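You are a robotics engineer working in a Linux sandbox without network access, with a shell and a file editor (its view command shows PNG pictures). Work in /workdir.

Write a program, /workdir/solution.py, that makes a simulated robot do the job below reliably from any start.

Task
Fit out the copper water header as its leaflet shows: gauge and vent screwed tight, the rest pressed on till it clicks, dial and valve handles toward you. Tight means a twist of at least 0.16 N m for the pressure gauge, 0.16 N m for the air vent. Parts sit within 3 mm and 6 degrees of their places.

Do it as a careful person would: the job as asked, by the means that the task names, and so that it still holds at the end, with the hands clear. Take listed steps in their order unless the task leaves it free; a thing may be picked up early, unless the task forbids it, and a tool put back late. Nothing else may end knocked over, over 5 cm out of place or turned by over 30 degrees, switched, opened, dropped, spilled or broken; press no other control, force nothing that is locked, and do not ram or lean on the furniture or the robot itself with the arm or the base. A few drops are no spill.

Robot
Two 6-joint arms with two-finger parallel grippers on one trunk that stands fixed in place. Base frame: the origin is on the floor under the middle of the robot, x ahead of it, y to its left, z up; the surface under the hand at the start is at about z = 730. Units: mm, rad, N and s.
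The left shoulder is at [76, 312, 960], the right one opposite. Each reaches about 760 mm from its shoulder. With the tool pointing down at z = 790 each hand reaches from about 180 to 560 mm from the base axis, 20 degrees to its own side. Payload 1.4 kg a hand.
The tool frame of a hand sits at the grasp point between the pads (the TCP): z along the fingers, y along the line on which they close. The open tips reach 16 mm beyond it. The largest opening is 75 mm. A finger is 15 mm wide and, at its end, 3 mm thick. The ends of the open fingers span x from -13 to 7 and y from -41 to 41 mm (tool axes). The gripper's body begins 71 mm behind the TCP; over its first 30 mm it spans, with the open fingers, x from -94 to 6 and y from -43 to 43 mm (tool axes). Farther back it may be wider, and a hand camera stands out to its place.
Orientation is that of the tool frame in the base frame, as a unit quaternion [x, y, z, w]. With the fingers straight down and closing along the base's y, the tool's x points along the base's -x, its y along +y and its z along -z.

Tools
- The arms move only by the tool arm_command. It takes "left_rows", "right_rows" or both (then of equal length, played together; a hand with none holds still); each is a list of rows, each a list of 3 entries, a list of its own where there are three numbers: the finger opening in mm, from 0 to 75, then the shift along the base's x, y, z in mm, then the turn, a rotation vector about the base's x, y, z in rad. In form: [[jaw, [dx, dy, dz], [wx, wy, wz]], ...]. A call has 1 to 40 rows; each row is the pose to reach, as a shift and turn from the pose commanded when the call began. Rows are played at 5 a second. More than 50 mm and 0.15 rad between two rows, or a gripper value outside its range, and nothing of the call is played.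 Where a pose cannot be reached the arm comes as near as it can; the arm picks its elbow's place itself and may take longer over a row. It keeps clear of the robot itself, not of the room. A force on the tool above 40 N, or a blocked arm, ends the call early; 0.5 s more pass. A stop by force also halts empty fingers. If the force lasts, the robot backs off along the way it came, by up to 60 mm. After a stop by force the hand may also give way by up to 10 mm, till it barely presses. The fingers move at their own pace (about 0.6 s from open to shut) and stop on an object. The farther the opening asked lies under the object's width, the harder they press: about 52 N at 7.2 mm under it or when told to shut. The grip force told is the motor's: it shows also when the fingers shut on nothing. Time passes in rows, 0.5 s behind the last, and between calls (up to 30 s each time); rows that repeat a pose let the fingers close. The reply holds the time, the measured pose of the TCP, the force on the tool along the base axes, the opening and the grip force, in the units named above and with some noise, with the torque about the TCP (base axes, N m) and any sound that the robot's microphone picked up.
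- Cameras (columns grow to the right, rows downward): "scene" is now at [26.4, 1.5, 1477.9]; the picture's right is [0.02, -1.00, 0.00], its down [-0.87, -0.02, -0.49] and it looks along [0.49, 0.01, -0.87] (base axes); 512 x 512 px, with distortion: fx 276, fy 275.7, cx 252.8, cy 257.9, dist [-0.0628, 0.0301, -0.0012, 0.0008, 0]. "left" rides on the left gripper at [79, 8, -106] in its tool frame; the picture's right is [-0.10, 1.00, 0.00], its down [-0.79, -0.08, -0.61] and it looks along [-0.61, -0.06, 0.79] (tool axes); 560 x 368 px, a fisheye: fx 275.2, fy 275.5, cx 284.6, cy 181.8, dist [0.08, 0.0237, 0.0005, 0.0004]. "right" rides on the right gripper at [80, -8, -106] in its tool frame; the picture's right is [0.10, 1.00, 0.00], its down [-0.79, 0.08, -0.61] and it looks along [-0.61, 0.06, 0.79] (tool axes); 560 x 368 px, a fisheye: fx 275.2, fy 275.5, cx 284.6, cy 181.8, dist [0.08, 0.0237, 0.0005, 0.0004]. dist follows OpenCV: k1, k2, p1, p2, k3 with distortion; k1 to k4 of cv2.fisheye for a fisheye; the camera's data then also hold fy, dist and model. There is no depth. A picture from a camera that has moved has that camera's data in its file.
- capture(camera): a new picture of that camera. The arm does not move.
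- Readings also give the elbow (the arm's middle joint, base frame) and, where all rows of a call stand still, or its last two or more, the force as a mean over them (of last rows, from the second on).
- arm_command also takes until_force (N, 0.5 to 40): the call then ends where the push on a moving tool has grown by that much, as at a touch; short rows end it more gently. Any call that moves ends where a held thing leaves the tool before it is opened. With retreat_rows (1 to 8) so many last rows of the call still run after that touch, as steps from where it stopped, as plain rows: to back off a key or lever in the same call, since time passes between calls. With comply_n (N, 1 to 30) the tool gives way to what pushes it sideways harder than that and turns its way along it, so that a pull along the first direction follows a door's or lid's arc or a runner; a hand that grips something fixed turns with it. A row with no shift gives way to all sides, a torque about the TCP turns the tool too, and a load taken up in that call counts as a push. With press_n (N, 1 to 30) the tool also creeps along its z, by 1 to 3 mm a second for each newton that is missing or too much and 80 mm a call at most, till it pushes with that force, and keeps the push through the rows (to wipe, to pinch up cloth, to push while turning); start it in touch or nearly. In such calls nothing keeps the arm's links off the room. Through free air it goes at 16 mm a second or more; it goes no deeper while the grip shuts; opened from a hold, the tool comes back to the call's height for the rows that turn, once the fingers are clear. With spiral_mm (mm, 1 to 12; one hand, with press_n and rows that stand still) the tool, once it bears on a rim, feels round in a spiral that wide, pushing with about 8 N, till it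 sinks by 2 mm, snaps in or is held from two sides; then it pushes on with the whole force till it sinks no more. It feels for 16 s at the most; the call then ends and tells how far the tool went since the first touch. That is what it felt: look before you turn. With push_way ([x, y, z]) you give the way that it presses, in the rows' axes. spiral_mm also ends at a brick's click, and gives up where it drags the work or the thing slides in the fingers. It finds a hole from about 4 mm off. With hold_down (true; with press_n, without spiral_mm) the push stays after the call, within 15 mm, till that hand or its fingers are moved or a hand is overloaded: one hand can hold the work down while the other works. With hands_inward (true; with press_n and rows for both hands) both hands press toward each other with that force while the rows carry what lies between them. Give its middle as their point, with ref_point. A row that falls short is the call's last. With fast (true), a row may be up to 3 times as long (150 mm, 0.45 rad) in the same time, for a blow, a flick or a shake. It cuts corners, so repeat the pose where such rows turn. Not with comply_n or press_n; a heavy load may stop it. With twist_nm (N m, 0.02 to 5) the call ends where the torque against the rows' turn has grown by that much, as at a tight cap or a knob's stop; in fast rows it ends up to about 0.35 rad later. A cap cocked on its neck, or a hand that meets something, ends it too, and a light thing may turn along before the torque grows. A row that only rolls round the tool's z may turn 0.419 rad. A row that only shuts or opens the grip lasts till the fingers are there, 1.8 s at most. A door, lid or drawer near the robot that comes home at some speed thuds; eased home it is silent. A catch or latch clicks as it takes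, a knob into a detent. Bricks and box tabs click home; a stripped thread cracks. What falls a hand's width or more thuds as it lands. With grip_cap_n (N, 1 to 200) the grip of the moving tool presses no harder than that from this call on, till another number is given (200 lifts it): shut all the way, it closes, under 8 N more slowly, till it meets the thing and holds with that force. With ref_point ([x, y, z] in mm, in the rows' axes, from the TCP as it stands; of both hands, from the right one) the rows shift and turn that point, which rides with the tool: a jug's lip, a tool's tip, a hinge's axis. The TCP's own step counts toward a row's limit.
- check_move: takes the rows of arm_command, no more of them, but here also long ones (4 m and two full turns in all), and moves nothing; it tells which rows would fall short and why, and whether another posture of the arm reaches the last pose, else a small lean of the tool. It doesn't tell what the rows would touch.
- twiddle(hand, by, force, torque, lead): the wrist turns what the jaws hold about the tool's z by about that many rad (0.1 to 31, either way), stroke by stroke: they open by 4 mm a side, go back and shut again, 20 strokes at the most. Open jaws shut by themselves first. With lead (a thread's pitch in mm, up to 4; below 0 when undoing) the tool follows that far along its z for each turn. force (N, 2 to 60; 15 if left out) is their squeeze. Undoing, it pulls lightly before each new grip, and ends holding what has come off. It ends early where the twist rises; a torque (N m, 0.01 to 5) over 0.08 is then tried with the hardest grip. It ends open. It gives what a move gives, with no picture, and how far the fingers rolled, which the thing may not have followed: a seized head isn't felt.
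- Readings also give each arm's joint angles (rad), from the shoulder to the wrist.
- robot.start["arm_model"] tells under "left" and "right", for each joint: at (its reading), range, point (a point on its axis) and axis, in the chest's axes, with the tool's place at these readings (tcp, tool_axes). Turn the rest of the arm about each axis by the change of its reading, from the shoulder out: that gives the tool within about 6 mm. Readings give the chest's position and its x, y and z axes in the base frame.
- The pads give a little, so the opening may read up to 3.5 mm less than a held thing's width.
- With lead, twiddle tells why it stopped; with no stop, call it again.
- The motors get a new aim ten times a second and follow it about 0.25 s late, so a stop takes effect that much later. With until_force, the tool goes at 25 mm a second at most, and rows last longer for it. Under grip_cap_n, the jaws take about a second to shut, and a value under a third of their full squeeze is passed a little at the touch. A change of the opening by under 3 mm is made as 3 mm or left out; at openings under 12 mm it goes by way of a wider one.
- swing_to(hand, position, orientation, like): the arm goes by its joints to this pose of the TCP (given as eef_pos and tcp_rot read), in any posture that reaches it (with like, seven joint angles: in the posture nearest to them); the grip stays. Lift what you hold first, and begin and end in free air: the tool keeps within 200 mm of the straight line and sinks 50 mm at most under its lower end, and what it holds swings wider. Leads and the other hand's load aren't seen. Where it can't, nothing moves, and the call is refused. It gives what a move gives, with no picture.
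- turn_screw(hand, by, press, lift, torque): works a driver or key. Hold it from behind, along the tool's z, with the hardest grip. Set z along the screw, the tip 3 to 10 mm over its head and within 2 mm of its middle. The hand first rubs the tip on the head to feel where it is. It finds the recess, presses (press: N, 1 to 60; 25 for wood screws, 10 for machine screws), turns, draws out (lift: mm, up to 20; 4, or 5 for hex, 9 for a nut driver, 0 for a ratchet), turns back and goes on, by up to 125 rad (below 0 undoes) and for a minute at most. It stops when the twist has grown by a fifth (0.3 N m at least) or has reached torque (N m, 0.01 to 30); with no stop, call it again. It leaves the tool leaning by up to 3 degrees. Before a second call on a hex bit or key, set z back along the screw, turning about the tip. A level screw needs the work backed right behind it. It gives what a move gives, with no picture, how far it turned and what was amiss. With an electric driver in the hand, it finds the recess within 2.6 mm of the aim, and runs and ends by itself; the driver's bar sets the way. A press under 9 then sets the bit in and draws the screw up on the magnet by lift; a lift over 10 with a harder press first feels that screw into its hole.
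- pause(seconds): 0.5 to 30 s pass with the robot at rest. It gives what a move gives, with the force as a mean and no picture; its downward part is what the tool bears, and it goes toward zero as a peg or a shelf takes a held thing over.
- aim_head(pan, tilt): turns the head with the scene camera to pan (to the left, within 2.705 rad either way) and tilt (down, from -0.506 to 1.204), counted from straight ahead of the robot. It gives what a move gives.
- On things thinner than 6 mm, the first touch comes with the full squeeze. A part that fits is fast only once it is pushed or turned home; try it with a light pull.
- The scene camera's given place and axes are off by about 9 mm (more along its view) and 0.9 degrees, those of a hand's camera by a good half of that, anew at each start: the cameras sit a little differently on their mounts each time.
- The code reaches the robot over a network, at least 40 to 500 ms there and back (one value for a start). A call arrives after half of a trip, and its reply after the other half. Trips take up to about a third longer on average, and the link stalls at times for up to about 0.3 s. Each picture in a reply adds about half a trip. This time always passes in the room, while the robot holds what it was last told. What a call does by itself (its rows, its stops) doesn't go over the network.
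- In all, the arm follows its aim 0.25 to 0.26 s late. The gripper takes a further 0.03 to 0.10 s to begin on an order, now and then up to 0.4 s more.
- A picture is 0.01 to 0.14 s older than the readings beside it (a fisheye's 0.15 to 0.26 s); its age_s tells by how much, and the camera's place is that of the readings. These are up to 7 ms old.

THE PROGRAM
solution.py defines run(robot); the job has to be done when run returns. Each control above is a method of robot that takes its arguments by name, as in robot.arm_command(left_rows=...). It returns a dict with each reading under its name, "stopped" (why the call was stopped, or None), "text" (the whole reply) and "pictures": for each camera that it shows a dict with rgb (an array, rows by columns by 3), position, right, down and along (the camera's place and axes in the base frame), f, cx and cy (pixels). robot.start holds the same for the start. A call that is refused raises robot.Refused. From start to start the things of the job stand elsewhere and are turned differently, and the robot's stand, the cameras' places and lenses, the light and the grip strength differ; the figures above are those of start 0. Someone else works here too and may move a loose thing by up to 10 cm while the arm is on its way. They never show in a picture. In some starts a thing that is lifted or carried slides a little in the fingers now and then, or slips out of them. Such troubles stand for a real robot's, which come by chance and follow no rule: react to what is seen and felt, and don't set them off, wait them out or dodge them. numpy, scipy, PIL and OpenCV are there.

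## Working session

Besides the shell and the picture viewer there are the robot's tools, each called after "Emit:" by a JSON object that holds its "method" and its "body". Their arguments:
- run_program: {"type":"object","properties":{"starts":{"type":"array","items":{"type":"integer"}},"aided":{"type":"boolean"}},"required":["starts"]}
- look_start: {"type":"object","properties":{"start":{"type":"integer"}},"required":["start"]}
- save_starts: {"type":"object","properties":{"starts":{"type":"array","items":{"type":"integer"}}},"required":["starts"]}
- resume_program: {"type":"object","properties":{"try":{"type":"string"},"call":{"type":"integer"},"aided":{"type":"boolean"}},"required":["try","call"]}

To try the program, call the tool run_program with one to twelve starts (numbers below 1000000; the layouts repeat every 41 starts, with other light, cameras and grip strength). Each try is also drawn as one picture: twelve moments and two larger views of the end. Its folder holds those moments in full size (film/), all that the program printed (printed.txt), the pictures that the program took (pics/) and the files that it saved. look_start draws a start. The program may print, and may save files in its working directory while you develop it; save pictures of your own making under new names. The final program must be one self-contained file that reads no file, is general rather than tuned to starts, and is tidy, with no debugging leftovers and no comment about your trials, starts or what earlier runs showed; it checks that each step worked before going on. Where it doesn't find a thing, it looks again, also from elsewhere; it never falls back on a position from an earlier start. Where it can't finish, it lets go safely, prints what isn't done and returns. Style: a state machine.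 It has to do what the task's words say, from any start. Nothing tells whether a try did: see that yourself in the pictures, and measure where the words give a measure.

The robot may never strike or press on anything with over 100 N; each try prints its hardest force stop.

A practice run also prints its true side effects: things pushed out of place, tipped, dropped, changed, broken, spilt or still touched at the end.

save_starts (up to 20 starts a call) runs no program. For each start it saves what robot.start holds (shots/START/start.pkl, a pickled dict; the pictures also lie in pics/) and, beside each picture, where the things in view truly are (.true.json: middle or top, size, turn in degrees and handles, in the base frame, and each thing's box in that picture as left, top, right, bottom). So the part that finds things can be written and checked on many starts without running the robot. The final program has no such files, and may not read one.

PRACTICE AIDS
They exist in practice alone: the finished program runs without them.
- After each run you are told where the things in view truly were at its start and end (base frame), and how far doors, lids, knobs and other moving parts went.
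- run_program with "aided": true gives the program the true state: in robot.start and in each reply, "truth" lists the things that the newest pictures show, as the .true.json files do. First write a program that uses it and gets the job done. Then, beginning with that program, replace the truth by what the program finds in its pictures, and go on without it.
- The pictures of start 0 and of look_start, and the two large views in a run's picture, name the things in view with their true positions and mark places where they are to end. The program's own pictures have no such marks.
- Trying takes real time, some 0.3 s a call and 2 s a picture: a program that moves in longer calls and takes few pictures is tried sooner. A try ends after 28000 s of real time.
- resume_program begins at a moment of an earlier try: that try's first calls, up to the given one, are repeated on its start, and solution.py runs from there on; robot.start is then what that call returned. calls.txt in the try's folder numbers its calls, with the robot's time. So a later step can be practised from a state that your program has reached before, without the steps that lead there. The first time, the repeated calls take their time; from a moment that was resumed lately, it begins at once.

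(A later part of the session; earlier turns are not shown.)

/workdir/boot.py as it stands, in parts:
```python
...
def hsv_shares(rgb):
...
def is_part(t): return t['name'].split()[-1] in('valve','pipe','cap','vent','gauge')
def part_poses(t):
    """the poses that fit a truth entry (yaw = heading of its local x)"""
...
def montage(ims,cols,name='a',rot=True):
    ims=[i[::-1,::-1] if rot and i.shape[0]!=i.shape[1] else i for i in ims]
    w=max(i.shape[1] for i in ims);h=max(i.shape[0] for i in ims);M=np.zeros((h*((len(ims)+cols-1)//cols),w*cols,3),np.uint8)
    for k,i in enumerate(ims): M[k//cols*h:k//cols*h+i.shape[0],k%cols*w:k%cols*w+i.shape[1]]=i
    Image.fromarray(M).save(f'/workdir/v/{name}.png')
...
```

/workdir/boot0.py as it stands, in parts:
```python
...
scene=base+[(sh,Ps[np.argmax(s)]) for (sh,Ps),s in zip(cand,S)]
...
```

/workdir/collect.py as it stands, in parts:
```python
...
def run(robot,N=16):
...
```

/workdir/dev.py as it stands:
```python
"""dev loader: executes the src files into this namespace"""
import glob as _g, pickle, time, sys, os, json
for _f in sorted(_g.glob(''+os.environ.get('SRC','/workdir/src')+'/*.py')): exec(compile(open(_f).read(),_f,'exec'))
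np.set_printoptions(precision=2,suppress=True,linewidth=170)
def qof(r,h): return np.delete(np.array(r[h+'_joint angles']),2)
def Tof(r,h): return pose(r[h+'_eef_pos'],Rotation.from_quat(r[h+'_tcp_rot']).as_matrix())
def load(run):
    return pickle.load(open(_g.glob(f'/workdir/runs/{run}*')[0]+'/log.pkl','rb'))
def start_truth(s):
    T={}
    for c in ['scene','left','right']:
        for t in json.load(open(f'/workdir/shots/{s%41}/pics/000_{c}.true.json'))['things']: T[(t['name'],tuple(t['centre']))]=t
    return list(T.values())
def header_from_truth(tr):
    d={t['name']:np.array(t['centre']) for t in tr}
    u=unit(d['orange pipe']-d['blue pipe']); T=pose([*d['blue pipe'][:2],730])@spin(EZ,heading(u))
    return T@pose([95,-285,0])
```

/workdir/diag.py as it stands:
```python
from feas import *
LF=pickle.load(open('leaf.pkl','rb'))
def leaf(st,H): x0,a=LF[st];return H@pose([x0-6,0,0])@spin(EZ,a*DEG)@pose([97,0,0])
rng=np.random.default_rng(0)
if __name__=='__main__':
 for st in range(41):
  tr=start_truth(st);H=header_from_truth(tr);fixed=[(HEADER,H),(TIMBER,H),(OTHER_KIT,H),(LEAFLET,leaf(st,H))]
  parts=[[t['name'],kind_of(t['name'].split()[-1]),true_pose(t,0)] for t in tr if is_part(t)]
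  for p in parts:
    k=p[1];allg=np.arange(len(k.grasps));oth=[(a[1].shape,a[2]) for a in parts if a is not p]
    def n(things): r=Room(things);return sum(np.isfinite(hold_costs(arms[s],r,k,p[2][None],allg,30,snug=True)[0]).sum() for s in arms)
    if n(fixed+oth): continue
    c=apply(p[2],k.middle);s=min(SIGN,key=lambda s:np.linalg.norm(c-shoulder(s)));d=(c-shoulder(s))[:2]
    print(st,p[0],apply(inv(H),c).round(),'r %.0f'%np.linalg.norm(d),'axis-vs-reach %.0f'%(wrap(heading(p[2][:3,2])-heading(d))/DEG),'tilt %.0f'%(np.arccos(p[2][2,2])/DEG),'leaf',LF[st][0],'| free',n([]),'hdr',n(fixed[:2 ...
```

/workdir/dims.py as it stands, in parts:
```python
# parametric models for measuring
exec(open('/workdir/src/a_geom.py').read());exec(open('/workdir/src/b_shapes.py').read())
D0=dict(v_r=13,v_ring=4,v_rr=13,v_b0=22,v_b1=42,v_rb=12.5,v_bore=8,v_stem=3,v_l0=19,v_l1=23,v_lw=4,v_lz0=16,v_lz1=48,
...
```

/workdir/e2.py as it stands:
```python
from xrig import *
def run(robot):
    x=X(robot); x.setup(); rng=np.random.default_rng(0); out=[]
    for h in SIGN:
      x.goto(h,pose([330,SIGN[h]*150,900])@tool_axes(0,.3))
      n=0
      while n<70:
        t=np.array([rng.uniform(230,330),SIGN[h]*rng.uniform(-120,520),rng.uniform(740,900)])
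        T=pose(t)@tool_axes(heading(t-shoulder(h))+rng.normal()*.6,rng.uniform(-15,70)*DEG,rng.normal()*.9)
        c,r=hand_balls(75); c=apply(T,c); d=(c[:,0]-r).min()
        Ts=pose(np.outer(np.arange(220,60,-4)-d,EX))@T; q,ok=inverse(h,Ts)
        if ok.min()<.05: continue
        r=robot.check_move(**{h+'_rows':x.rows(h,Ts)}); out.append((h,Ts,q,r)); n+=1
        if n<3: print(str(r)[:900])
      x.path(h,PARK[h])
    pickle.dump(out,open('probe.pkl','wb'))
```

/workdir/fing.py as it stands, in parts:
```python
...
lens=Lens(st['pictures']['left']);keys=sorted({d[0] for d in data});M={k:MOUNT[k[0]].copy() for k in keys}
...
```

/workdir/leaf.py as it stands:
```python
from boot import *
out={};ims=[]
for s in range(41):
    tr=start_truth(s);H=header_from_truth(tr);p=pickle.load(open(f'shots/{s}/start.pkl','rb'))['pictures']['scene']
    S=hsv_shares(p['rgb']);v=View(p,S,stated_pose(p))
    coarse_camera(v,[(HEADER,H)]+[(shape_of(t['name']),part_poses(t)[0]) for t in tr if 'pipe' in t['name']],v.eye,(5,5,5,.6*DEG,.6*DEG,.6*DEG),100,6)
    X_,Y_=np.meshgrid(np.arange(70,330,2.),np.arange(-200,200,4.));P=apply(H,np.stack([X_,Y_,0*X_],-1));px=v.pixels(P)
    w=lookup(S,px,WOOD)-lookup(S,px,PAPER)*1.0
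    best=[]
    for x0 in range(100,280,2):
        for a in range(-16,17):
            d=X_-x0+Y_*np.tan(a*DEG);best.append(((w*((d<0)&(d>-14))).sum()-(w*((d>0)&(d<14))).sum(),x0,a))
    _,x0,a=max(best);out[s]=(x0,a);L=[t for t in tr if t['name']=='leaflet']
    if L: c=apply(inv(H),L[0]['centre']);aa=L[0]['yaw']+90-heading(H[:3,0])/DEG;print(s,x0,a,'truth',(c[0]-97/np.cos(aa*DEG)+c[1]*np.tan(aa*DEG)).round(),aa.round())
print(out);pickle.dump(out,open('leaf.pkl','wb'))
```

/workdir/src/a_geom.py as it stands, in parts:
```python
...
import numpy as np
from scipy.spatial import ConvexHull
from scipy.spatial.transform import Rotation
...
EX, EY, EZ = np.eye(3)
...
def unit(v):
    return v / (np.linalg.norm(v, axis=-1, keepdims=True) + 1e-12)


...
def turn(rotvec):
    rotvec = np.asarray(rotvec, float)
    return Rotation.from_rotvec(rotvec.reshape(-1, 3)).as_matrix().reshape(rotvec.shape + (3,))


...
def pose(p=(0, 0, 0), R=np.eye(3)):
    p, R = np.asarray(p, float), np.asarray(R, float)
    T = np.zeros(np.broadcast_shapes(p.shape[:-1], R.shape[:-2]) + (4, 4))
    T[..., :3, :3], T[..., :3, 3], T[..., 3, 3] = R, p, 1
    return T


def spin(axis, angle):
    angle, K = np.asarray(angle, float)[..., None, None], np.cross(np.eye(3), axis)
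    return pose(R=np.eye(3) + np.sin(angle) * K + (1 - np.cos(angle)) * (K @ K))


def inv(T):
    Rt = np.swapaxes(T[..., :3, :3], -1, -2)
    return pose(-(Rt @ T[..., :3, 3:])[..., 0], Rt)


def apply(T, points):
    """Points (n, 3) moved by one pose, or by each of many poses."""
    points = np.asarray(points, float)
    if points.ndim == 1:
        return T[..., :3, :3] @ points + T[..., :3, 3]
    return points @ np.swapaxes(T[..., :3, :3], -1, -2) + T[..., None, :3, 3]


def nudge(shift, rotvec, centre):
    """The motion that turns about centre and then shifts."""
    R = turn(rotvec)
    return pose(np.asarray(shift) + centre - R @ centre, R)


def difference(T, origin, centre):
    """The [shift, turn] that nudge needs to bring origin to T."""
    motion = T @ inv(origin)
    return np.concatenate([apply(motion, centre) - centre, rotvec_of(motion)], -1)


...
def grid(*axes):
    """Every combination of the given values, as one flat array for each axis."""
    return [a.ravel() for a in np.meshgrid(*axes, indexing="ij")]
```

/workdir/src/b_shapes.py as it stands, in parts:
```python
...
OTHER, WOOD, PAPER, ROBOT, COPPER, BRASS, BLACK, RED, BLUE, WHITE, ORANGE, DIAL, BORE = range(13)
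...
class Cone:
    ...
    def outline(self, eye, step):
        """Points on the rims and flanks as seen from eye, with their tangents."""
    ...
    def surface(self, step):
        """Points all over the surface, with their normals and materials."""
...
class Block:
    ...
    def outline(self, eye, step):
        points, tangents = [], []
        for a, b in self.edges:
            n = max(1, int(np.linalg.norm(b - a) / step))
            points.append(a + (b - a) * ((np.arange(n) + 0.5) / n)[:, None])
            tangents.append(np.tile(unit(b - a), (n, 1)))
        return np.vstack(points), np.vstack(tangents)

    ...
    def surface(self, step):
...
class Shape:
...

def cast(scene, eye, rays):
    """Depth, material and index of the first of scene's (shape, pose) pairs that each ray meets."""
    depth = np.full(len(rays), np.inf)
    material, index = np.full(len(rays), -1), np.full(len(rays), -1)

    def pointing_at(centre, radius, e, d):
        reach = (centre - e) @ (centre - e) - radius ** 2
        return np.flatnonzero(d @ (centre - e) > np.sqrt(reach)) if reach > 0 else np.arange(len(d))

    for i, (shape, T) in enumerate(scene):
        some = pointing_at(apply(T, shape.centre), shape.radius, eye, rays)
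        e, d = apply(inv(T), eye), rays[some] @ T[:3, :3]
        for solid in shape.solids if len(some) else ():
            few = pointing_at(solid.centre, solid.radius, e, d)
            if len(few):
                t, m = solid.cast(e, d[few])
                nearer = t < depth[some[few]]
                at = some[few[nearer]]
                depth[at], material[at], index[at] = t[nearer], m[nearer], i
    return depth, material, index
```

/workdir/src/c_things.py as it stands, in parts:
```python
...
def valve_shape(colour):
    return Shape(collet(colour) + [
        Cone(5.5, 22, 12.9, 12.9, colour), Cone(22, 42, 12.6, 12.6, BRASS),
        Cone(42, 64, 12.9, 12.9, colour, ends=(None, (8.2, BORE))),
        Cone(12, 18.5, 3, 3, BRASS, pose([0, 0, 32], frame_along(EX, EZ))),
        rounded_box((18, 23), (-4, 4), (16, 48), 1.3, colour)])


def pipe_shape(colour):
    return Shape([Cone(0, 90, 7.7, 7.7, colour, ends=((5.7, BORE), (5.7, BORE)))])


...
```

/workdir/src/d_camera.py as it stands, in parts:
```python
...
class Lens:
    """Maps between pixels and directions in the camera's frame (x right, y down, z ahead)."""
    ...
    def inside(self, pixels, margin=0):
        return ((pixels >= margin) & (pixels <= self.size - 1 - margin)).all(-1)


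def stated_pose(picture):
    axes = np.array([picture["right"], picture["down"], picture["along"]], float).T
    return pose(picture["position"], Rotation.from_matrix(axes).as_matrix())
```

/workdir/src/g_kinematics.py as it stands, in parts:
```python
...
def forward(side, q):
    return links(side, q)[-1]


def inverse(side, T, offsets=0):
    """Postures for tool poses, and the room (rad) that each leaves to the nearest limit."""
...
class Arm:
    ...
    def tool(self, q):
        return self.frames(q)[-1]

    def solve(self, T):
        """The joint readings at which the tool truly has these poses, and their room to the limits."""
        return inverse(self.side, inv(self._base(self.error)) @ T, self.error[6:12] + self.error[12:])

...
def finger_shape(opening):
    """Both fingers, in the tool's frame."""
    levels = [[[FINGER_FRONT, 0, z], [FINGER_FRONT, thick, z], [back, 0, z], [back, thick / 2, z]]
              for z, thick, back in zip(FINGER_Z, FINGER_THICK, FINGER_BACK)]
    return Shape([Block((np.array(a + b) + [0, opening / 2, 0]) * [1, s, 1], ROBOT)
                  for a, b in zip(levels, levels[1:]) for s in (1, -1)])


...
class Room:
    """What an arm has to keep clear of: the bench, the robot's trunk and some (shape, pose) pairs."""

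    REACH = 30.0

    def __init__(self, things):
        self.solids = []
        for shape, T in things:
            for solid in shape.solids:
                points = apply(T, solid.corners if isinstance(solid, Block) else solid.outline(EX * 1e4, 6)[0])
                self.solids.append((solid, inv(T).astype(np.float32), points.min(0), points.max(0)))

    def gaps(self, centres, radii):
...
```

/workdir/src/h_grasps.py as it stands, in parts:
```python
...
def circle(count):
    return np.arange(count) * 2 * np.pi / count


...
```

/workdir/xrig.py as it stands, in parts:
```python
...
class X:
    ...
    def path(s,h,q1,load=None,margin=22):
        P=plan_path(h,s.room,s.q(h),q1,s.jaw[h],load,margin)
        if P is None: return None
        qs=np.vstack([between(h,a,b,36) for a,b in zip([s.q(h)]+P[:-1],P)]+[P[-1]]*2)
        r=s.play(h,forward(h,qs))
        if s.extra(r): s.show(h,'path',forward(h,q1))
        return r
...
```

```bash
cd /workdir && cp -r src old/src2 && python - <<'E'
import re
s=open('src/a_geom.py').read()
s=s.replace("from scipy.spatial import ConvexHull","from scipy.linalg import block_diag\nfrom scipy.spatial import ConvexHull")
s=s.replace('''    R = turn(rotvec)
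    return pose(np.asarray(shift) + centre - R @ centre, R)
''','''    R = turn(rotvec)
    return pose(np.asarray(shift) + centre - R @ centre, R)


def spread_of(shift, turn_, axes=np.eye(3)):
    """The covariance of a [shift, turn] with these standard deviations along the axes."""
    return block_diag(*(axes[:3, :3] @ np.diag(np.broadcast_to(a, 3) ** 2) @ axes[:3, :3].T for a in (shift, turn_)))
''')
open('src/a_geom.py','w').write(s)
s=open('src/b_shapes.py').read()
s=s.replace('''def cast(scene, eye, rays):
    """Depth, material and index of the first of scene's (shape, pose) pairs that each ray meets."""''','''class Thing:
    """A shape at a pose, with the covariance of that pose about the shape's centre."""

    def __init__(self, shape, T, spread=None):
        self.shape, self.pose, self.spread = shape, T, spread

    @property
    def centre(self):
        return apply(self.pose, self.shape.centre)


def cast(scene, eye, rays):
    """Depth, material and index of the first of the scene's things that each ray meets."""''')
s=s.replace('''    for i, (shape, T) in enumerate(scene):
        some = pointing_at(apply(T, shape.centre), shape.radius, eye, rays)
        e, d = apply(inv(T), eye), rays[some] @ T[:3, :3]
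        for solid in shape.solids if len(some) else ():
''','''    for i, thing in enumerate(scene):
        some = pointing_at(thing.centre, thing.shape.radius, eye, rays)
        if not len(some):
            continue
        e, d = apply(inv(thing.pose), eye), rays[some] @ thing.pose[:3, :3]
        for solid in thing.shape.solids:
''')
open('src/b_shapes.py','w').write(s)
E
cat > src/f_fitting.py <<'E'
# --------------------------------------------------------------------------
# Fitting shapes to pictures
# --------------------------------------------------------------------------

def lookup(maps, pixels, channels):
    """Bilinear values of maps (rows, columns, channels) at pixels."""
    h, w = maps.shape[:2]
    u, v = np.clip(pixels[..., 0], 0, w - 1.001), np.clip(pixels[..., 1], 0, h - 1.001)
    i, j = v.astype(int), u.astype(int)
    a, b = v - i, u - j
    return ((1 - a) * ((1 - b) * maps[i, j, channels] + b * maps[i, j + 1, channels])
            + a * ((1 - b) * maps[i + 1, j, channels] + b * maps[i + 1, j + 1, channels]))


class View:
    """A picture: each pixel's share of each material, and the pose of the camera that took it.

    Riders are things that move with the camera, posed in its frame; it turns about its pivot when refined."""

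    ACROSS = np.array([-2.5, -1.5, -0.4, 0.4, 1.5, 2.5])

    def __init__(self, lens, shares, T, spread=None, pivot=(0, 0, 0)):
        self.lens, self.shares, self.pose, self.spread, self.pivot = lens, shares, T, spread, pivot
        self.riders, self._votes = [], {}

    @property
    def eye(self):
        return self.pose[:3, 3]

    @property
    def centre(self):
        return apply(self.pose, self.pivot)

    def pixels(self, points):
        return self.lens.pixels((points - self.eye) @ self.pose[:3, :3])

    def rays(self, pixels):
        return self.lens.rays(pixels) @ self.pose[:3, :3].T

    def on_level(self, pixels, z):
        rays = self.rays(pixels)
        return self.eye + rays * ((z - self.eye[2]) / np.minimum(rays[..., 2:], -1e-3))

    def cast(self, scene, rays):
        return cast(list(scene) + [Thing(r.shape, self.pose @ r.pose) for r in self.riders], self.eye, rays)

    def votes(self, blur):
        """For each material, how much each pixel speaks for (+) or against (-) it; the robot hides."""
        if blur not in self._votes:
            votes = self.shares - 0.4 * (1 - self.shares[..., ROBOT:ROBOT + 1])
            votes = cv2.GaussianBlur(votes, (0, 0), blur) if blur else votes
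            self._votes[blur] = np.pad(votes, ((1, 1), (1, 1), (0, 0))).astype(np.float16)
        return self._votes[blur]

    def match(self, shape, poses, step, blur=0, hidden=None):
        """For many poses of a shape, the sum of the votes over the pixels that it would cover."""
        points, normals, materials = shape.surface(step)
        T = (inv(self.pose) @ poses).astype(np.float32)
        R = np.swapaxes(T[:, :3, :3], 1, 2)
        p, n = points.astype(np.float32) @ R + T[:, None, :3, 3], normals.astype(np.float32) @ R
        d2 = np.einsum("ijk,ijk->ij", p, p)
        area = np.maximum(-np.einsum("ijk,ijk->ij", p, n), 0) / (d2 * np.sqrt(d2)) * (step * self.lens.focal[0]) ** 2
        at = np.clip(np.rint(self.lens.pixels(p)).astype(int) + 1, 0, self.lens.size + 1)
        votes = self.votes(blur)[at[..., 1], at[..., 0], materials].astype(np.float32)
        if hidden is not None:
            votes[d2 > hidden[at[..., 1], at[..., 0]] ** 2] = 0
        return (area * votes).sum(1)

    def render(self, scene, stride=1, window=None):
        """Pixels, and the depth, material and index of what the scene shows there."""
        low, high = window if window is not None else ((0, 0), self.lens.size)
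        pixels = np.stack(np.meshgrid(np.arange(low[0], high[0], stride), np.arange(low[1], high[1], stride)), -1)
        seen = self.cast(scene, self.rays(pixels.reshape(-1, 2)))
        return (pixels, *(a.reshape(pixels.shape[:2]) for a in seen))

    def depths(self, scene):
        """How far away a point has to lie to be hidden by the scene, for match."""
        depth = np.minimum(self.render(scene, 2)[1], 1e5).astype(np.float32) + 8
        depth = np.repeat(np.repeat(depth, 2, 0), 2, 1)[:self.lens.size[1], :self.lens.size[0]]
        return np.pad(depth, 1, constant_values=1e5)

    def agreement(self, scene, thing):
        """The share of a thing's visible pixels that show its material, and the area (mm2) that they cover."""
        px = self.pixels(apply(thing.pose, thing.shape.surface(6)[0]))
        low, high = np.maximum(px.min(0) - 4, 0).astype(int), np.minimum(px.max(0) + 5, self.lens.size).astype(int)
        if (high <= low).any():
            return 0.0, 0.0
        stride = 1 + int((high - low).max() / 100)
        pixels, depth, material, index = self.render(scene, stride, (low, high))
        own = index == scene.index(thing)
        shares = self.shares[pixels[own][:, 1], pixels[own][:, 0]]
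        free = 1 - shares[:, ROBOT]
        area = (free * (depth[own] * stride / self.lens.focal[0]) ** 2).sum()
        return shares[np.arange(len(shares)), material[own]].sum() / (free.sum() + 1e-6), area

    def contour(self, scene, things):
        """Where the things' materials should change: points, owners, pixels, normals and the materials across."""
        points, tangents, owners = [], [], []
        for i, thing in enumerate(things):
            eye = apply(inv(thing.pose), self.eye)
            pixel = np.linalg.norm(thing.shape.centres - eye, axis=1).mean() / self.lens.focal[0]
            p, t = thing.shape.outline(eye, (2 + thing.shape.radius / 150) * pixel)
            points.append(apply(thing.pose, p))
            tangents.append(t @ thing.pose[:3, :3].T)
            owners.append(np.full(len(p), i))
        points, tangents, owners = map(np.concatenate, (points, tangents, owners))
        k = np.flatnonzero(self.lens.inside(self.pixels(points), 4))
        k = k[self.cast(scene, unit(points[k] - self.eye))[0] > np.linalg.norm(points[k] - self.eye, axis=1) - 1.5]
        pixels = self.pixels(points[k])
        normals = unit(self.pixels(points[k] + 0.2 * tangents[k]) - pixels)[:, ::-1] * [1, -1]
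        across = pixels[:, None] + normals[:, None] * self.ACROSS[:, None]
        labels = self.cast(scene, self.rays(across.reshape(-1, 2)))[1].reshape(len(k), len(self.ACROSS))
        keep = labels[:, 2] != labels[:, 3]
        return points[k[keep]], owners[k[keep]], pixels[keep], normals[keep], labels[keep]

    def edges(self, pixels, normals, labels, reach):
        """How far along their normals the picture has the contour points' edges, and how surely."""
        steps = np.arange(-reach - 2.5, reach + 3)
        line = pixels[:, None] + normals[:, None] * steps[:, None]
        own = np.where(labels[:, 2] >= 0, labels[:, 2], labels[:, 3])
        free = 1 - lookup(self.shares, line, ROBOT) * (own != ROBOT)[:, None]

        def share(label):
            value = lookup(self.shares, line, np.where(label >= 0, label, own)[:, None])
            return np.where(label[:, None] >= 0, value, np.clip(free - value, 0, 1))

        profile = [share(labels[:, k]) for k in range(6)]
        shifts = np.arange(-reach, reach + 1)
        both = [sum(profile[k][:, k:k + len(shifts)] for k in half) / 3 for half in ((0, 1, 2), (3, 4, 5))]
        score = both[0] * both[1] * self.lens.inside(line[:, 2:2 + len(shifts)], 2)
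        best = np.argmax(score * np.exp(-0.5 * (shifts / (1.2 * reach)) ** 2), 1)
        rows = np.arange(len(pixels))
        near = rows[:, None], best[:, None] + np.arange(1, 5)
        before, after = profile[2][near], profile[3][near]
        thick = (labels[:, 1] == labels[:, 2]) & (labels[:, 3] == labels[:, 4])
        ramp = before / (before + after + 1e-6)
        offset = shifts[best] + np.where(thick, ramp.sum(1) - 2, ramp[:, 1:3].sum(1) - 1)
        return offset, np.clip(2 * score[rows, best] - 0.5, 0, 1) * np.where(thick, 1, 0.4)


def refine(views, scene, free, reaches=(5, 3, 2, 2), expected=None):
    """Moves the free things and views till the contours lie on the pictures' edges; gives their new spreads.

    Each is drawn toward its expected pose (the present one, if left out) as its spread says."""
    expected = expected or [f.pose for f in free]
    prior = block_diag(*(np.linalg.inv(f.spread) for f in free))
    for reach in reaches:
        rows, offsets, weights = [], [], []
        for view in views:
            things = [t for t in scene if t in free or (view in free and t.spread is not None)]
            points, owners, pixels, normals, labels = view.contour(scene, things)
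            offset, sure = view.edges(pixels, normals, labels, reach)
            slope = np.stack([((view.pixels(points + 0.1 * e) - pixels) * normals).sum(1) / 0.1 for e in np.eye(3)], 1)
            J = np.zeros((len(points), len(free), 6))
            for i, f in enumerate(free):
                if f is view or f in things:
                    sign = -1 if f is view else (owners == things.index(f))[:, None]
                    J[:, i] = sign * np.hstack([slope, np.cross(points - f.centre, slope)])
            rows.append(J.reshape(len(points), len(prior)))
            offsets.append(offset)
            weights.append(sure)
        J, r, w = map(np.concatenate, (rows, offsets, weights))
        off = np.concatenate([difference(f.pose, T, apply(T @ inv(f.pose), f.centre)) for f, T in zip(free, expected)])
        step = np.zeros(len(prior))
        for scale in (reach, reach / 2, max(reach / 4, 0.7), max(reach / 6, 0.5)):
            weighted = J.T * (0.5 * w / (1 + ((r - J @ step) / scale) ** 2) ** 2)
            information = weighted @ J + prior
            step = np.linalg.solve(information, weighted @ r - prior @ off)
        for f, move in zip(free, step.reshape(-1, 6)):
            f.pose = nudge(move[:3], move[3:], f.centre) @ f.pose
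    spread = np.linalg.inv(information)
    return [spread[i:i + 6, i:i + 6] for i in range(0, len(prior), 6)]


def search(score, T, centre, spread, count=160, rounds=5, pull=0.0):
    """Cross-entropy search round the pose T: the pose with the best score(poses, round), and that score."""
    rng, root = np.random.default_rng(0), np.linalg.cholesky(spread)
    best = mean = np.zeros(6)
    shape = np.eye(6)
    for k in range(rounds):
        tries = np.vstack([best, mean, mean + rng.normal(size=(count, 6)) @ shape.T])
        moves = tries @ root.T
        poses = nudge(moves[:, :3], moves[:, 3:], centre) @ T
        values = score(poses, k) - pull * (tries ** 2).sum(1)
        elite = tries[np.argsort(-values)[:max(8, count // 10)]]
        best, mean = elite[0], elite.mean(0)
        shape = np.linalg.cholesky(0.7 * np.cov(elite.T) + 0.3 * shape @ shape.T)
    return poses[values.argmax()], values.max()
E
python - <<'E'
s=open('/workdir/src/g_kinematics.py').read()
s=s.replace('''and some (shape, pose) pairs."""''','''and some things."""''').replace('''        for shape, T in things:
            for solid in shape.solids:
                points = apply(T, solid.corners if isinstance(solid, Block) else solid.outline(EX * 1e4, 6)[0])
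                self.solids.append((solid, inv(T).astype(np.float32), points.min(0), points.max(0)))
''','''        for thing in things:
            for solid in thing.shape.solids:
                points = solid.corners if isinstance(solid, Block) else solid.outline(EX * 1e4, 6)[0]
                points = apply(thing.pose, points)
                self.solids.append((solid, inv(thing.pose).astype(np.float32), points.min(0), points.max(0)))
''')
open('/workdir/src/g_kinematics.py','w').write(s)
E
mkdir -p old/dev1 && mv aid.py ba0.* boot0.py boot[01].pkl rms?.pkl bundle.py dims.* e1.py e2.py errm.py f?.txt kin.py t1.py xlib.py zoomfit.py state30.pkl cam.py rect.py old/dev1/ && cp boot.py xrig.py fing.py leaf.py feas.py diag.py collect.py old/dev1/; ls
```

```text
__pycache__
boot.py
collect.py
dev.py
diag.py
feas.py
fing.pkl
fing.py
leaf.pkl
leaf.py
mont.py
old
pics
pm.py
runs
shots
solution.py
src
start0
up.py
v
xrig.py
```

```bash
cd /workdir && mv boot.py xrig.py fing.py leaf.py diag.py collect.py /tmp/ && cat > lib.py <<'E'
"""dev helpers"""
from dev import *
from PIL import Image
MOUNT0={h:pose([79.5,8*s,-106],Rotation.from_matrix(np.array([[-0.096*s,-0.787,-0.609],[0.9953,-0.076*s,-0.059*s],[0,-0.612,0.791]])).as_matrix()) for h,s in SIGN.items()}
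MS=pickle.load(open('/workdir/fing.pkl','rb'))[1]
LF=pickle.load(open('/workdir/leaf.pkl','rb'))
def leaf(st,H): x0,a=LF[st%41];return H@pose([x0-6,0,0])@spin(EZ,a*DEG)@pose([97,0,0])
E
sed -n '/^def hsv_shares/,/^    return cv2.GaussianBlur(S/p' old/dev1/boot.py >> lib.py && cat >> lib.py <<'E'
class RawView(View):
    def __init__(s,p,shares,*a): super().__init__(Lens(p),shares,*a); s.rgb=p['rgb'].astype(np.float32); s.mask=None
    def edges(self,pixels,normals,labels,reach):
        if not len(pixels): return np.zeros(0),np.zeros(0)
        st=np.arange(-reach-2,reach+2.01,.25); line=pixels[:,None]+normals[:,None]*st[:,None]; tang=normals[:,::-1]*[1,-1]
        c=sum(cv2.remap(self.rgb,*(line+tang[:,None]*k).astype(np.float32).transpose(2,0,1).copy(),cv2.INTER_CUBIC,borderMode=cv2.BORDER_REPLICATE) for k in(-.7,0,.7))/3
        n=len(st); d=c[:,n//2+6:n//2+11].mean(1)-c[:,n//2-10:n//2-5].mean(1)
        pr=(c*unit(d)[:,None]).sum(-1); g=(pr[:,6:]-pr[:,:-6])[:,5:-5]; s2=st[8:-8]
        b=np.clip(np.argmax(g*np.exp(-.5*(s2/(1.5*reach))**2),1),1,len(s2)-2); r=np.arange(len(b))
        a0,a1,a2=g[r,b-1],g[r,b],g[r,b+1]; den=a0-2*a1+a2
        off=s2[b]+.25*np.clip(.5*(a0-a2)/np.where(den<-1e-6,den,-1e9),-1,1)
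        thick=(labels[:,1]==labels[:,2])&(labels[:,3]==labels[:,4])
        w=np.clip((a1-8)/25,0,1)*(b>1)*(b<len(s2)-2)*thick
        if self.mask is not None: q=pixels.astype(int); w=w*(self.mask[q[:,1],q[:,0]]==0)
        self.last=off,w
        return off,w
COL=dict(red=RED,blue=BLUE,white=WHITE,orange=ORANGE)
@lru_cache(None)
def shape_of(n):
    w=n.split()
    return valve_shape(COL[w[0]]) if w[1]=='valve' else pipe_shape(COL[w[0]]) if w[1]=='pipe' else dict(cap=cap_shape,vent=vent_shape,gauge=gauge_shape)[w[1]]()
E
sed -n '/^def is_part/,/^    return \[pose(c)@R/p;/^def montage/,/Image.fromarray/p' old/dev1/boot.py >> lib.py && cat >> lib.py <<'E'
def overlay(rgb,view,scene,s=2,things=None,col=(0,255,0)):
    im=cv2.resize(rgb,None,fx=s,fy=s,interpolation=cv2.INTER_CUBIC)
    px=view.contour(scene,things or scene)[2]
    q=np.rint((px+.5)*s-.5).astype(int); im[q[:,1],q[:,0]]=col; im[q[:,1],q[:,0]+1]=col
    return im
PAL=np.array([[90,90,90],[190,160,110],[200,220,200],[120,0,160],[200,90,30],[230,200,0],[10,10,10],[255,0,0],[0,60,255],[255,255,255],[255,150,90],[0,255,255],[0,130,0]],np.float32)
def paint(S): return np.clip(S[...,:13]@PAL,0,255).astype(np.uint8)
E
cat > lab.py <<'E'
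"""fit cameras and parts of a collect run -> fit.pkl"""
from lib import *
def main(run):
    st=int(run.split('start')[1]);L=load(run);tr0=start_truth(st);H=header_from_truth(tr0);tr=[t for t in tr0 if is_part(t)]
    hdr=Thing(HEADER,H,np.zeros((6,6)));tim=Thing(TIMBER,H)
    parts=[Thing(shape_of(t['name']),part_poses(t)[0] if len(part_poses(t)) else pose(t['centre']),np.zeros((6,6))) for t in tr]
    base=[hdr]+[p for p,t in zip(parts,tr) if t['tilt']==0]
    pics=L['pics'];V=[];t0=time.time()
    def coarse(v,scene,sp,rounds=7):
        C=v.pose
        def sc(P,k): Mi=C@inv(P);return sum(v.match(t.shape,Mi@t.pose,7,[6,4,4,2,2,2,2][k]) for t in scene)
        v.pose,val=search(sc,C,v.centre,sp,120,rounds,8);v._votes={};return val
    for p in pics:
        h=p['cam'];S=hsv_shares(p['rgb']).astype(np.float16)
        if h=='scene': v=RawView(p,S,stated_pose(p),spread_of(6,.7*DEG))
        else:
            M=MS[h,st];v=RawView(p,S,forward(h,qof(p['state'],h))@M,None,inv(M)[:3,3]);v.q=inverse(h,Tof(p['state'],h))[0]
            v.pose=Tof(p['state'],h)@M
            v.riders=[Thing(finger_shape(p['state'][h+'_grip_width']),inv(M))]
            m=(v.render([])[3]>=0).astype(np.uint8);m[275:,100:460]=1;v.mask=cv2.dilate(m,np.ones((7,7)))
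        v.shares=S.astype(np.float32);v.val=coarse(v,base,v.spread if h=='scene' else spread_of(4,2.5*DEG));v.shares=None;v.h=h;v.p=p;V.append(v)
    def armfit(scale):
        for h in SIGN:
            vs=[v for v in V if v.h==h];a=Arm(h);P0=np.linalg.inv(a.spread[:12,:12]);P0[:3,:3]=np.eye(3)/9
            for it in range(8):
                A=P0.copy();b=-P0@a.error[:12]
                for v in vs:
                    T=a.tool(v.q);J=a.slope(v.q)[:,:12]/scale[:,None];r=difference(v.pose@inv(MS[h,st]),T,T[:3,3])/scale
                    w=1/(1+(r@r)/(6 if it>2 else 60))**2*np.clip(v.val/1500,.02,1);A+=w*J.T@J;b+=w*J.T@r;v.res=np.linalg.norm(r)
                a.error[:12]+=np.linalg.solve(A,b)
            for v in vs: v.model=a.tool(v.q)@MS[h,st]
    armfit(np.r_[[3]*3,[1.2*DEG]*3])
    HV=[v for v in V if v.h!='scene']
    for rep in range(2):
        for v in HV:
            v.pose=v.model;v.spread=spread_of(2,.8*DEG)
            refine([v],base+[tim],[v],(5,4,3,2) if rep==0 else (3,2,2))
        armfit(np.r_[[1.2]*3,[.4*DEG]*3])
    for v in HV:
        if v.res>5: v.pose=v.model
    # lying parts
    cand={}
    for p,t in zip(parts,tr):
        if t['tilt']==0: continue
        k=t['name'].split()[-1];c=np.array(t['centre']);mid=np.array([5,0,32] if k=='valve' else [0,0,t['size'][2]/2])
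        a,r,s=grid(circle(90),circle(8) if k=='vent' else circle(36),[1,-1] if t['tilt']!=90 else [1])
        cand[p]=[pose(c)@spin(EZ,a)@spin(EY,np.pi/2+s*(t['tilt']-90)*DEG)@spin(EZ,r)@pose(-mid),0,t]
        T=cand[p][0];low=apply(T,p.shape.surface(5)[0])[...,2].min(1);cand[p][0]=T[(low>727.5)&((low<733)|(t['tilt']!=90))]
    for v in HV:
        v.shares=hsv_shares(v.p['rgb']);v.shares[v.mask>0]=np.eye(13)[ROBOT]
        for p,c in cand.items():
            if v.lens.inside(v.pixels(np.array(c[2]['centre'],float)),10) and np.linalg.norm(c[2]['centre']-v.eye)<420: c[1]=c[1]+v.match(p.shape,c[0],4,1)
        v.shares=None;v._votes={}
    for p,c in cand.items(): p.pose=c[0][np.argmax(c[1])]
    lf=Thing(LEAFLET,leaf(st,H));scene=[hdr]+parts+[tim,lf];exp=[p.pose for p in parts]
    for p,t in zip(parts,tr): p.spread=spread_of([.5,.5,.2],[.01,.01,.02]) if t['tilt']==0 else spread_of(.7,6*DEG)
    for rep,reach in enumerate((4,3,2,2)):
        for p,e in zip(parts,exp): refine([v for v in HV if v.lens.inside(v.pixels(p.centre))],scene,[p],(reach,reach),[e]) if any(v.lens.inside(v.pixels(p.centre)) for v in HV) else 0
        for v in V:
            if v.h!='scene': v.spread=spread_of(1.5,.5*DEG)
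            refine([v],scene,[v],(reach,2),[v.pose if v.h=='scene' else v.model]);o,w=v.last;v.err=np.median(np.abs(o[w>.3])) if (w>.3).sum()>20 else 9;v.n=(w>.3).sum()
        armfit(np.r_[[1.2]*3,[.4*DEG]*3])
    print(run,'%.0fs'%(time.time()-t0),'err',np.array([v.err for v in V]),'res',np.array([v.res for v in HV]).round(0),flush=True)
    pickle.dump(dict(cams=[v.pose for v in V],err=[v.err for v in V],names=[t['name'] for t in tr],poses=[p.pose for p in parts],H=H,st=st),open(f'runs/{run}/fit.pkl','wb'))
    montage([overlay(v.p['rgb'],v,scene,1) for v in HV[::3]][:9],3,'l'+run)
for r in sys.argv[1:]: main(r)
E
export OMP_NUM_THREADS=1 OPENBLAS_NUM_THREADS=1; (python lab.py 014_start26 & python lab.py 014_start14; wait) 2>&1 | tail -20
```

```text
014_start14 65s err [0.22 0.19 0.21 0.33 0.22 0.34 0.25 0.3  0.27 0.25 0.25 0.27 0.32 0.24 0.25 0.29 0.27 0.26 0.3  0.27 0.27 0.29 0.27 0.33 0.22 0.33 0.25 0.24 0.22 0.33 0.29 0.23 0.26
 0.26 0.27 0.28 0.26] res [1. 1. 2. 1. 1. 1. 1. 1. 1. 1. 1. 1. 2. 2. 2. 1. 1. 1. 1. 1. 1. 1. 1. 1. 2. 2. 1. 1. 1. 2. 1. 1.]
014_start26 74s err [0.23 0.25 0.23 0.22 0.21 0.31 0.19 0.23 0.23 0.24 0.21 0.23 0.26 0.25 0.24 0.21 0.2  0.24 0.22 0.22 0.22 0.27 0.21 0.22 0.33 0.21 0.21 0.23 0.28 0.21 0.22 0.23 0.2
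 0.25 0.18 0.27 0.28] res [1. 1. 1. 0. 1. 2. 2. 1. 1. 2. 1. 1. 1. 1. 2. 1. 1. 2. 1. 2. 2. 1. 1. 1. 2. 1. 2. 1. 1. 1. 2. 1.]
```

View /workdir/v/l014_start26.png

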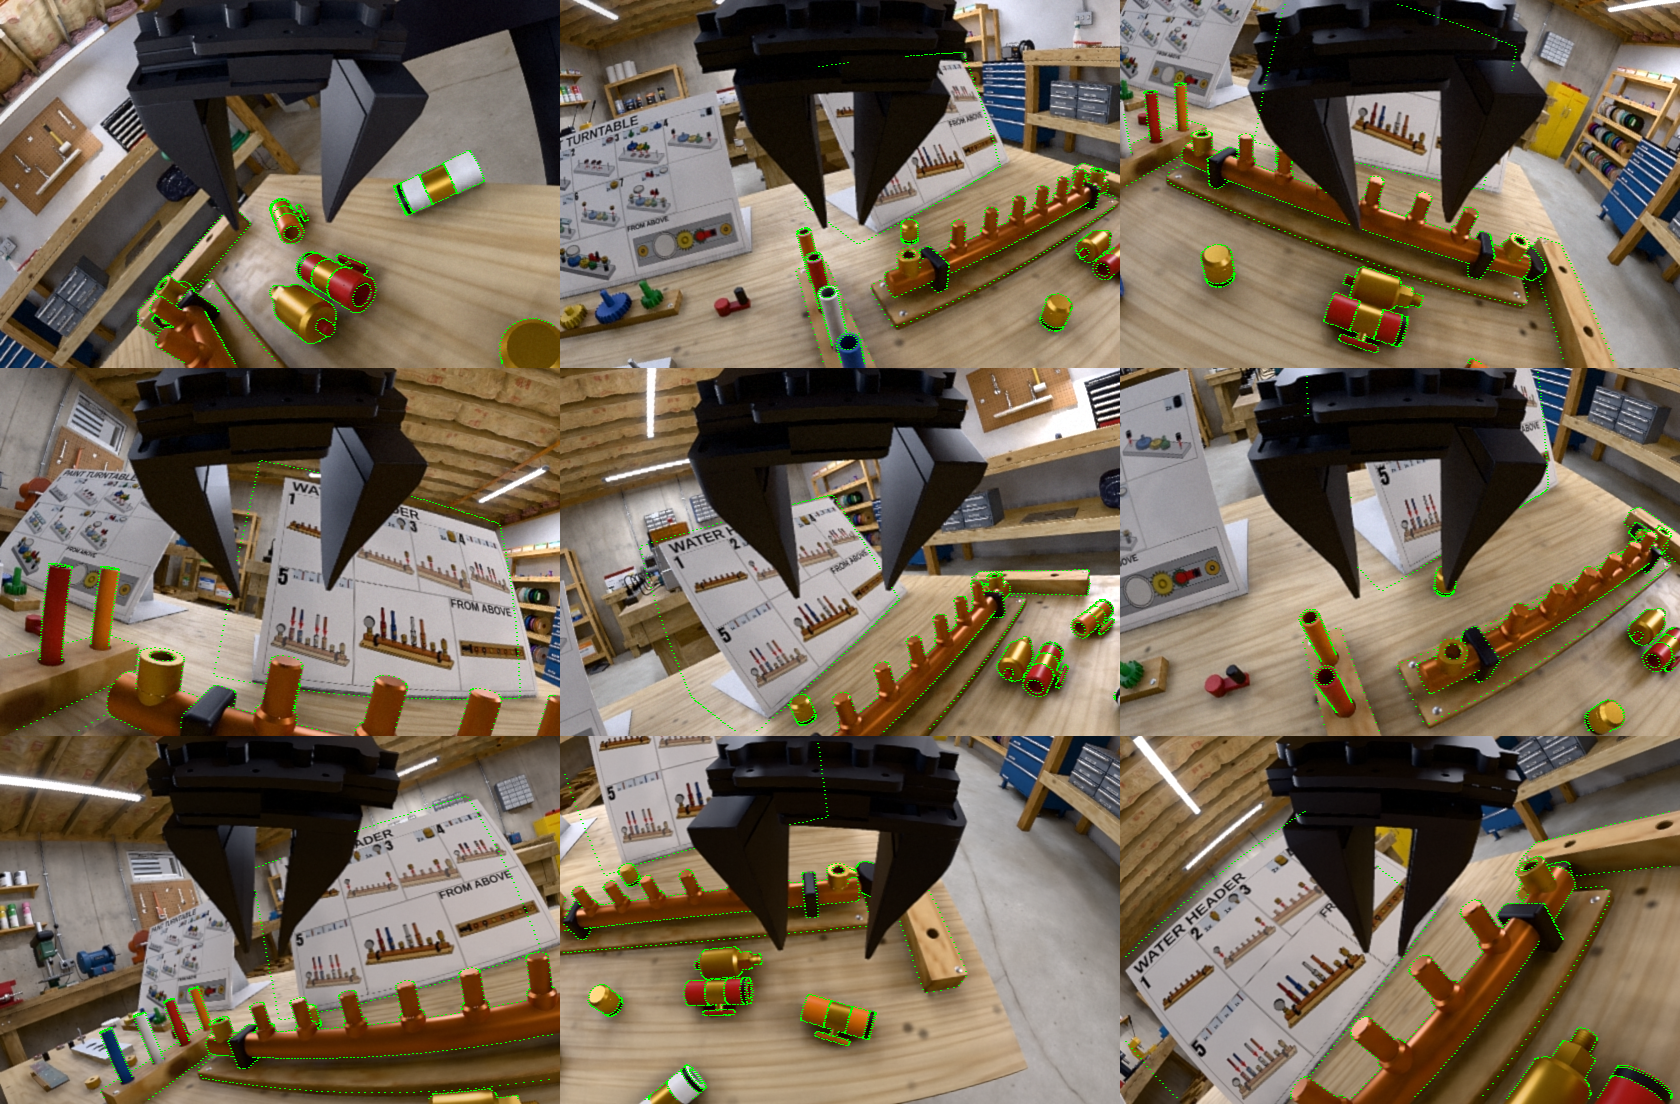

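```bash
cd /workdir; export OMP_NUM_THREADS=1 OPENBLAS_NUM_THREADS=1; (python lab.py 014_start4 014_start8 014_start10 014_start18 014_start23 007_start0 > /tmp/a.txt & python lab.py 014_start31 014_start32 014_start38 011_start3 007_start1 007_start21 >/tmp/b.txt; wait) 2>&1 | tail -20; cat /tmp/a.txt /tmp/b.txt | grep -o "^0[0-9a-z_]*\|res.*"
```

```text
Traceback (most recent call last):
  File "/workdir/lab.py", line 66, in <module>
    for r in sys.argv[1:]: main(r)
                           ~~~~^^^
  File "/workdir/lab.py", line 4, in main
    st=int(run.split('start')[1]);L=load(run);tr0=start_truth(st);H=header_from_truth(tr0);tr=[t for t in tr0 if is_part(t)]
                                    ~~~~^^^^^
  File "/workdir/dev.py", line 8, in load
    return pickle.load(open(_g.glob(f'/workdir/runs/{run}*')[0]+'/log.pkl','rb'))
                       ~~~~^^^^^^^^^^^^^^^^^^^^^^^^^^^^^^^^^^^^^^^^^^^^^^^^^^^^^
FileNotFoundError: [Errno 2] No such file or directory: '/workdir/runs/007_start21/log.pkl'
014_start4
res [1. 1. 1. 2. 1. 1. 1. 1. 1. 1. 1. 1. 1. 1. 1. 2. 2. 1. 1. 1. 2. 1. 1. 1. 1. 2. 2. 2. 2. 1. 1. 2.]
014_start8
res [2. 4. 2. 1. 2. 1. 2. 1. 1. 2. 2. 2. 2. 2. 1. 1. 1. 0. 1. 1. 3. 2. 2. 1. 2. 2. 2. 1. 1. 2. 0. 1.]
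014_start10
res [1. 1. 0. 2. 1. 1. 1. 2. 1. 1. 1. 1. 1. 1. 1. 1. 0. 1. 1. 1. 1. 3. 1. 1. 1. 1. 1. 1. 1. 1. 1. 1.]
014_start18
res [1. 1. 1. 1. 0. 1. 1. 1. 1. 1. 2. 2. 2. 1. 2. 2. 2. 2. 1. 0. 1. 1. 2. 1. 1. 1. 1. 1. 4. 2. 1. 1.]
014_start23
res [1. 1. 1. 2. 2. 1. 2. 1. 2. 2. 2. 1. 1. 1. 3. 1. 3. 3. 3. 2. 3. 4. 3. 1. 3. 2. 3. 1. 2. 2. 2. 1.]
007_start0
res [1. 2. 1. 1. 1. 1. 1. 1. 1. 1. 1. 1. 1. 1. 2. 1. 1. 1. 1. 1. 1. 2. 1. 2. 1. 1. 1. 0. 1. 1. 1. 1. 1. 1. 1. 1. 1. 1. 1. 1. 1. 1. 1. 1. 1. 2. 1. 1. 2. 1. 2. 1. 1. 1. 1. 1.
014_start31
res [2. 1. 1. 1. 1. 2. 2. 1. 2. 1. 2. 1. 1. 1. 1. 2. 1. 1. 1. 1. 2. 2. 1. 1. 0. 0. 0. 2. 2. 1. 3. 2.]
014_start32
res [1. 1. 1. 1. 3. 2. 2. 2. 1. 1. 1. 3. 2. 1. 1. 1. 2. 1. 1. 1. 1. 1. 1. 1. 1. 1. 1. 2. 1. 1. 1. 0.]
014_start38
res [1. 1. 1. 1. 1. 3. 2. 1. 2. 3. 1. 1. 2. 1. 1. 1. 1. 3. 1. 1. 1. 1. 1. 1. 4. 1. 2. 9. 1. 2. 5. 1.]
011_start3
res [1. 1. 2. 2. 1. 2. 1. 1. 2. 1. 1. 1. 1. 1. 1. 1. 1. 1. 1. 2. 1. 1. 2. 2. 1. 1. 1. 1. 1. 1. 2. 1.]
007_start1
res [2. 2. 1. 1. 1. 1. 1. 1. 1. 1. 2. 1. 0. 1. 1. 1. 1. 1. 1. 0. 1. 1. 3. 1. 1. 1. 1. 1. 0. 0. 1. 1. 1. 2. 2. 3. 0. 0. 1. 1. 1. 1. 1. 3. 1. 1. 2. 1. 1. 2. 1. 1. 1. 1. 1. 2.
```

```bash
cd /workdir; export OMP_NUM_THREADS=1 OPENBLAS_NUM_THREADS=1; cat > /tmp/t.py <<'E'
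import sys;sys.path.insert(0,'/workdir')
from lib import *
import glob
ims=[]
for run in ['014_start4','014_start8','014_start14','014_start23','014_start26','014_start32','014_start38','011_start3']:
    F=pickle.load(open(f'runs/{run}/fit.pkl','rb'));L=load(run);p=L['pics'][0];v=View(Lens(p),None,F['cams'][0])
    Y,X=np.meshgrid(np.arange(900,-550,-2.5),np.arange(450,-350,-2.5));px=v.pixels(apply(F['H'],np.stack([X,Y,0*X],-1))).astype(np.float32)
    im=cv2.remap(p['rgb'],px[...,0],px[...,1],cv2.INTER_CUBIC)
    im[(X%100==0)&(Y%20==0)|(Y%100==0)&(X%20==0)]=(0,0,255);im[(X==0)|(Y==0)]=(255,0,255);cv2.putText(im,run+str(F['H'][:2,3].round()),(5,15),0,.5,(255,255,0),1);ims.append(im)
montage(ims,3,rot=False)
E
python /tmp/t.py
```

```text
(no output)
```

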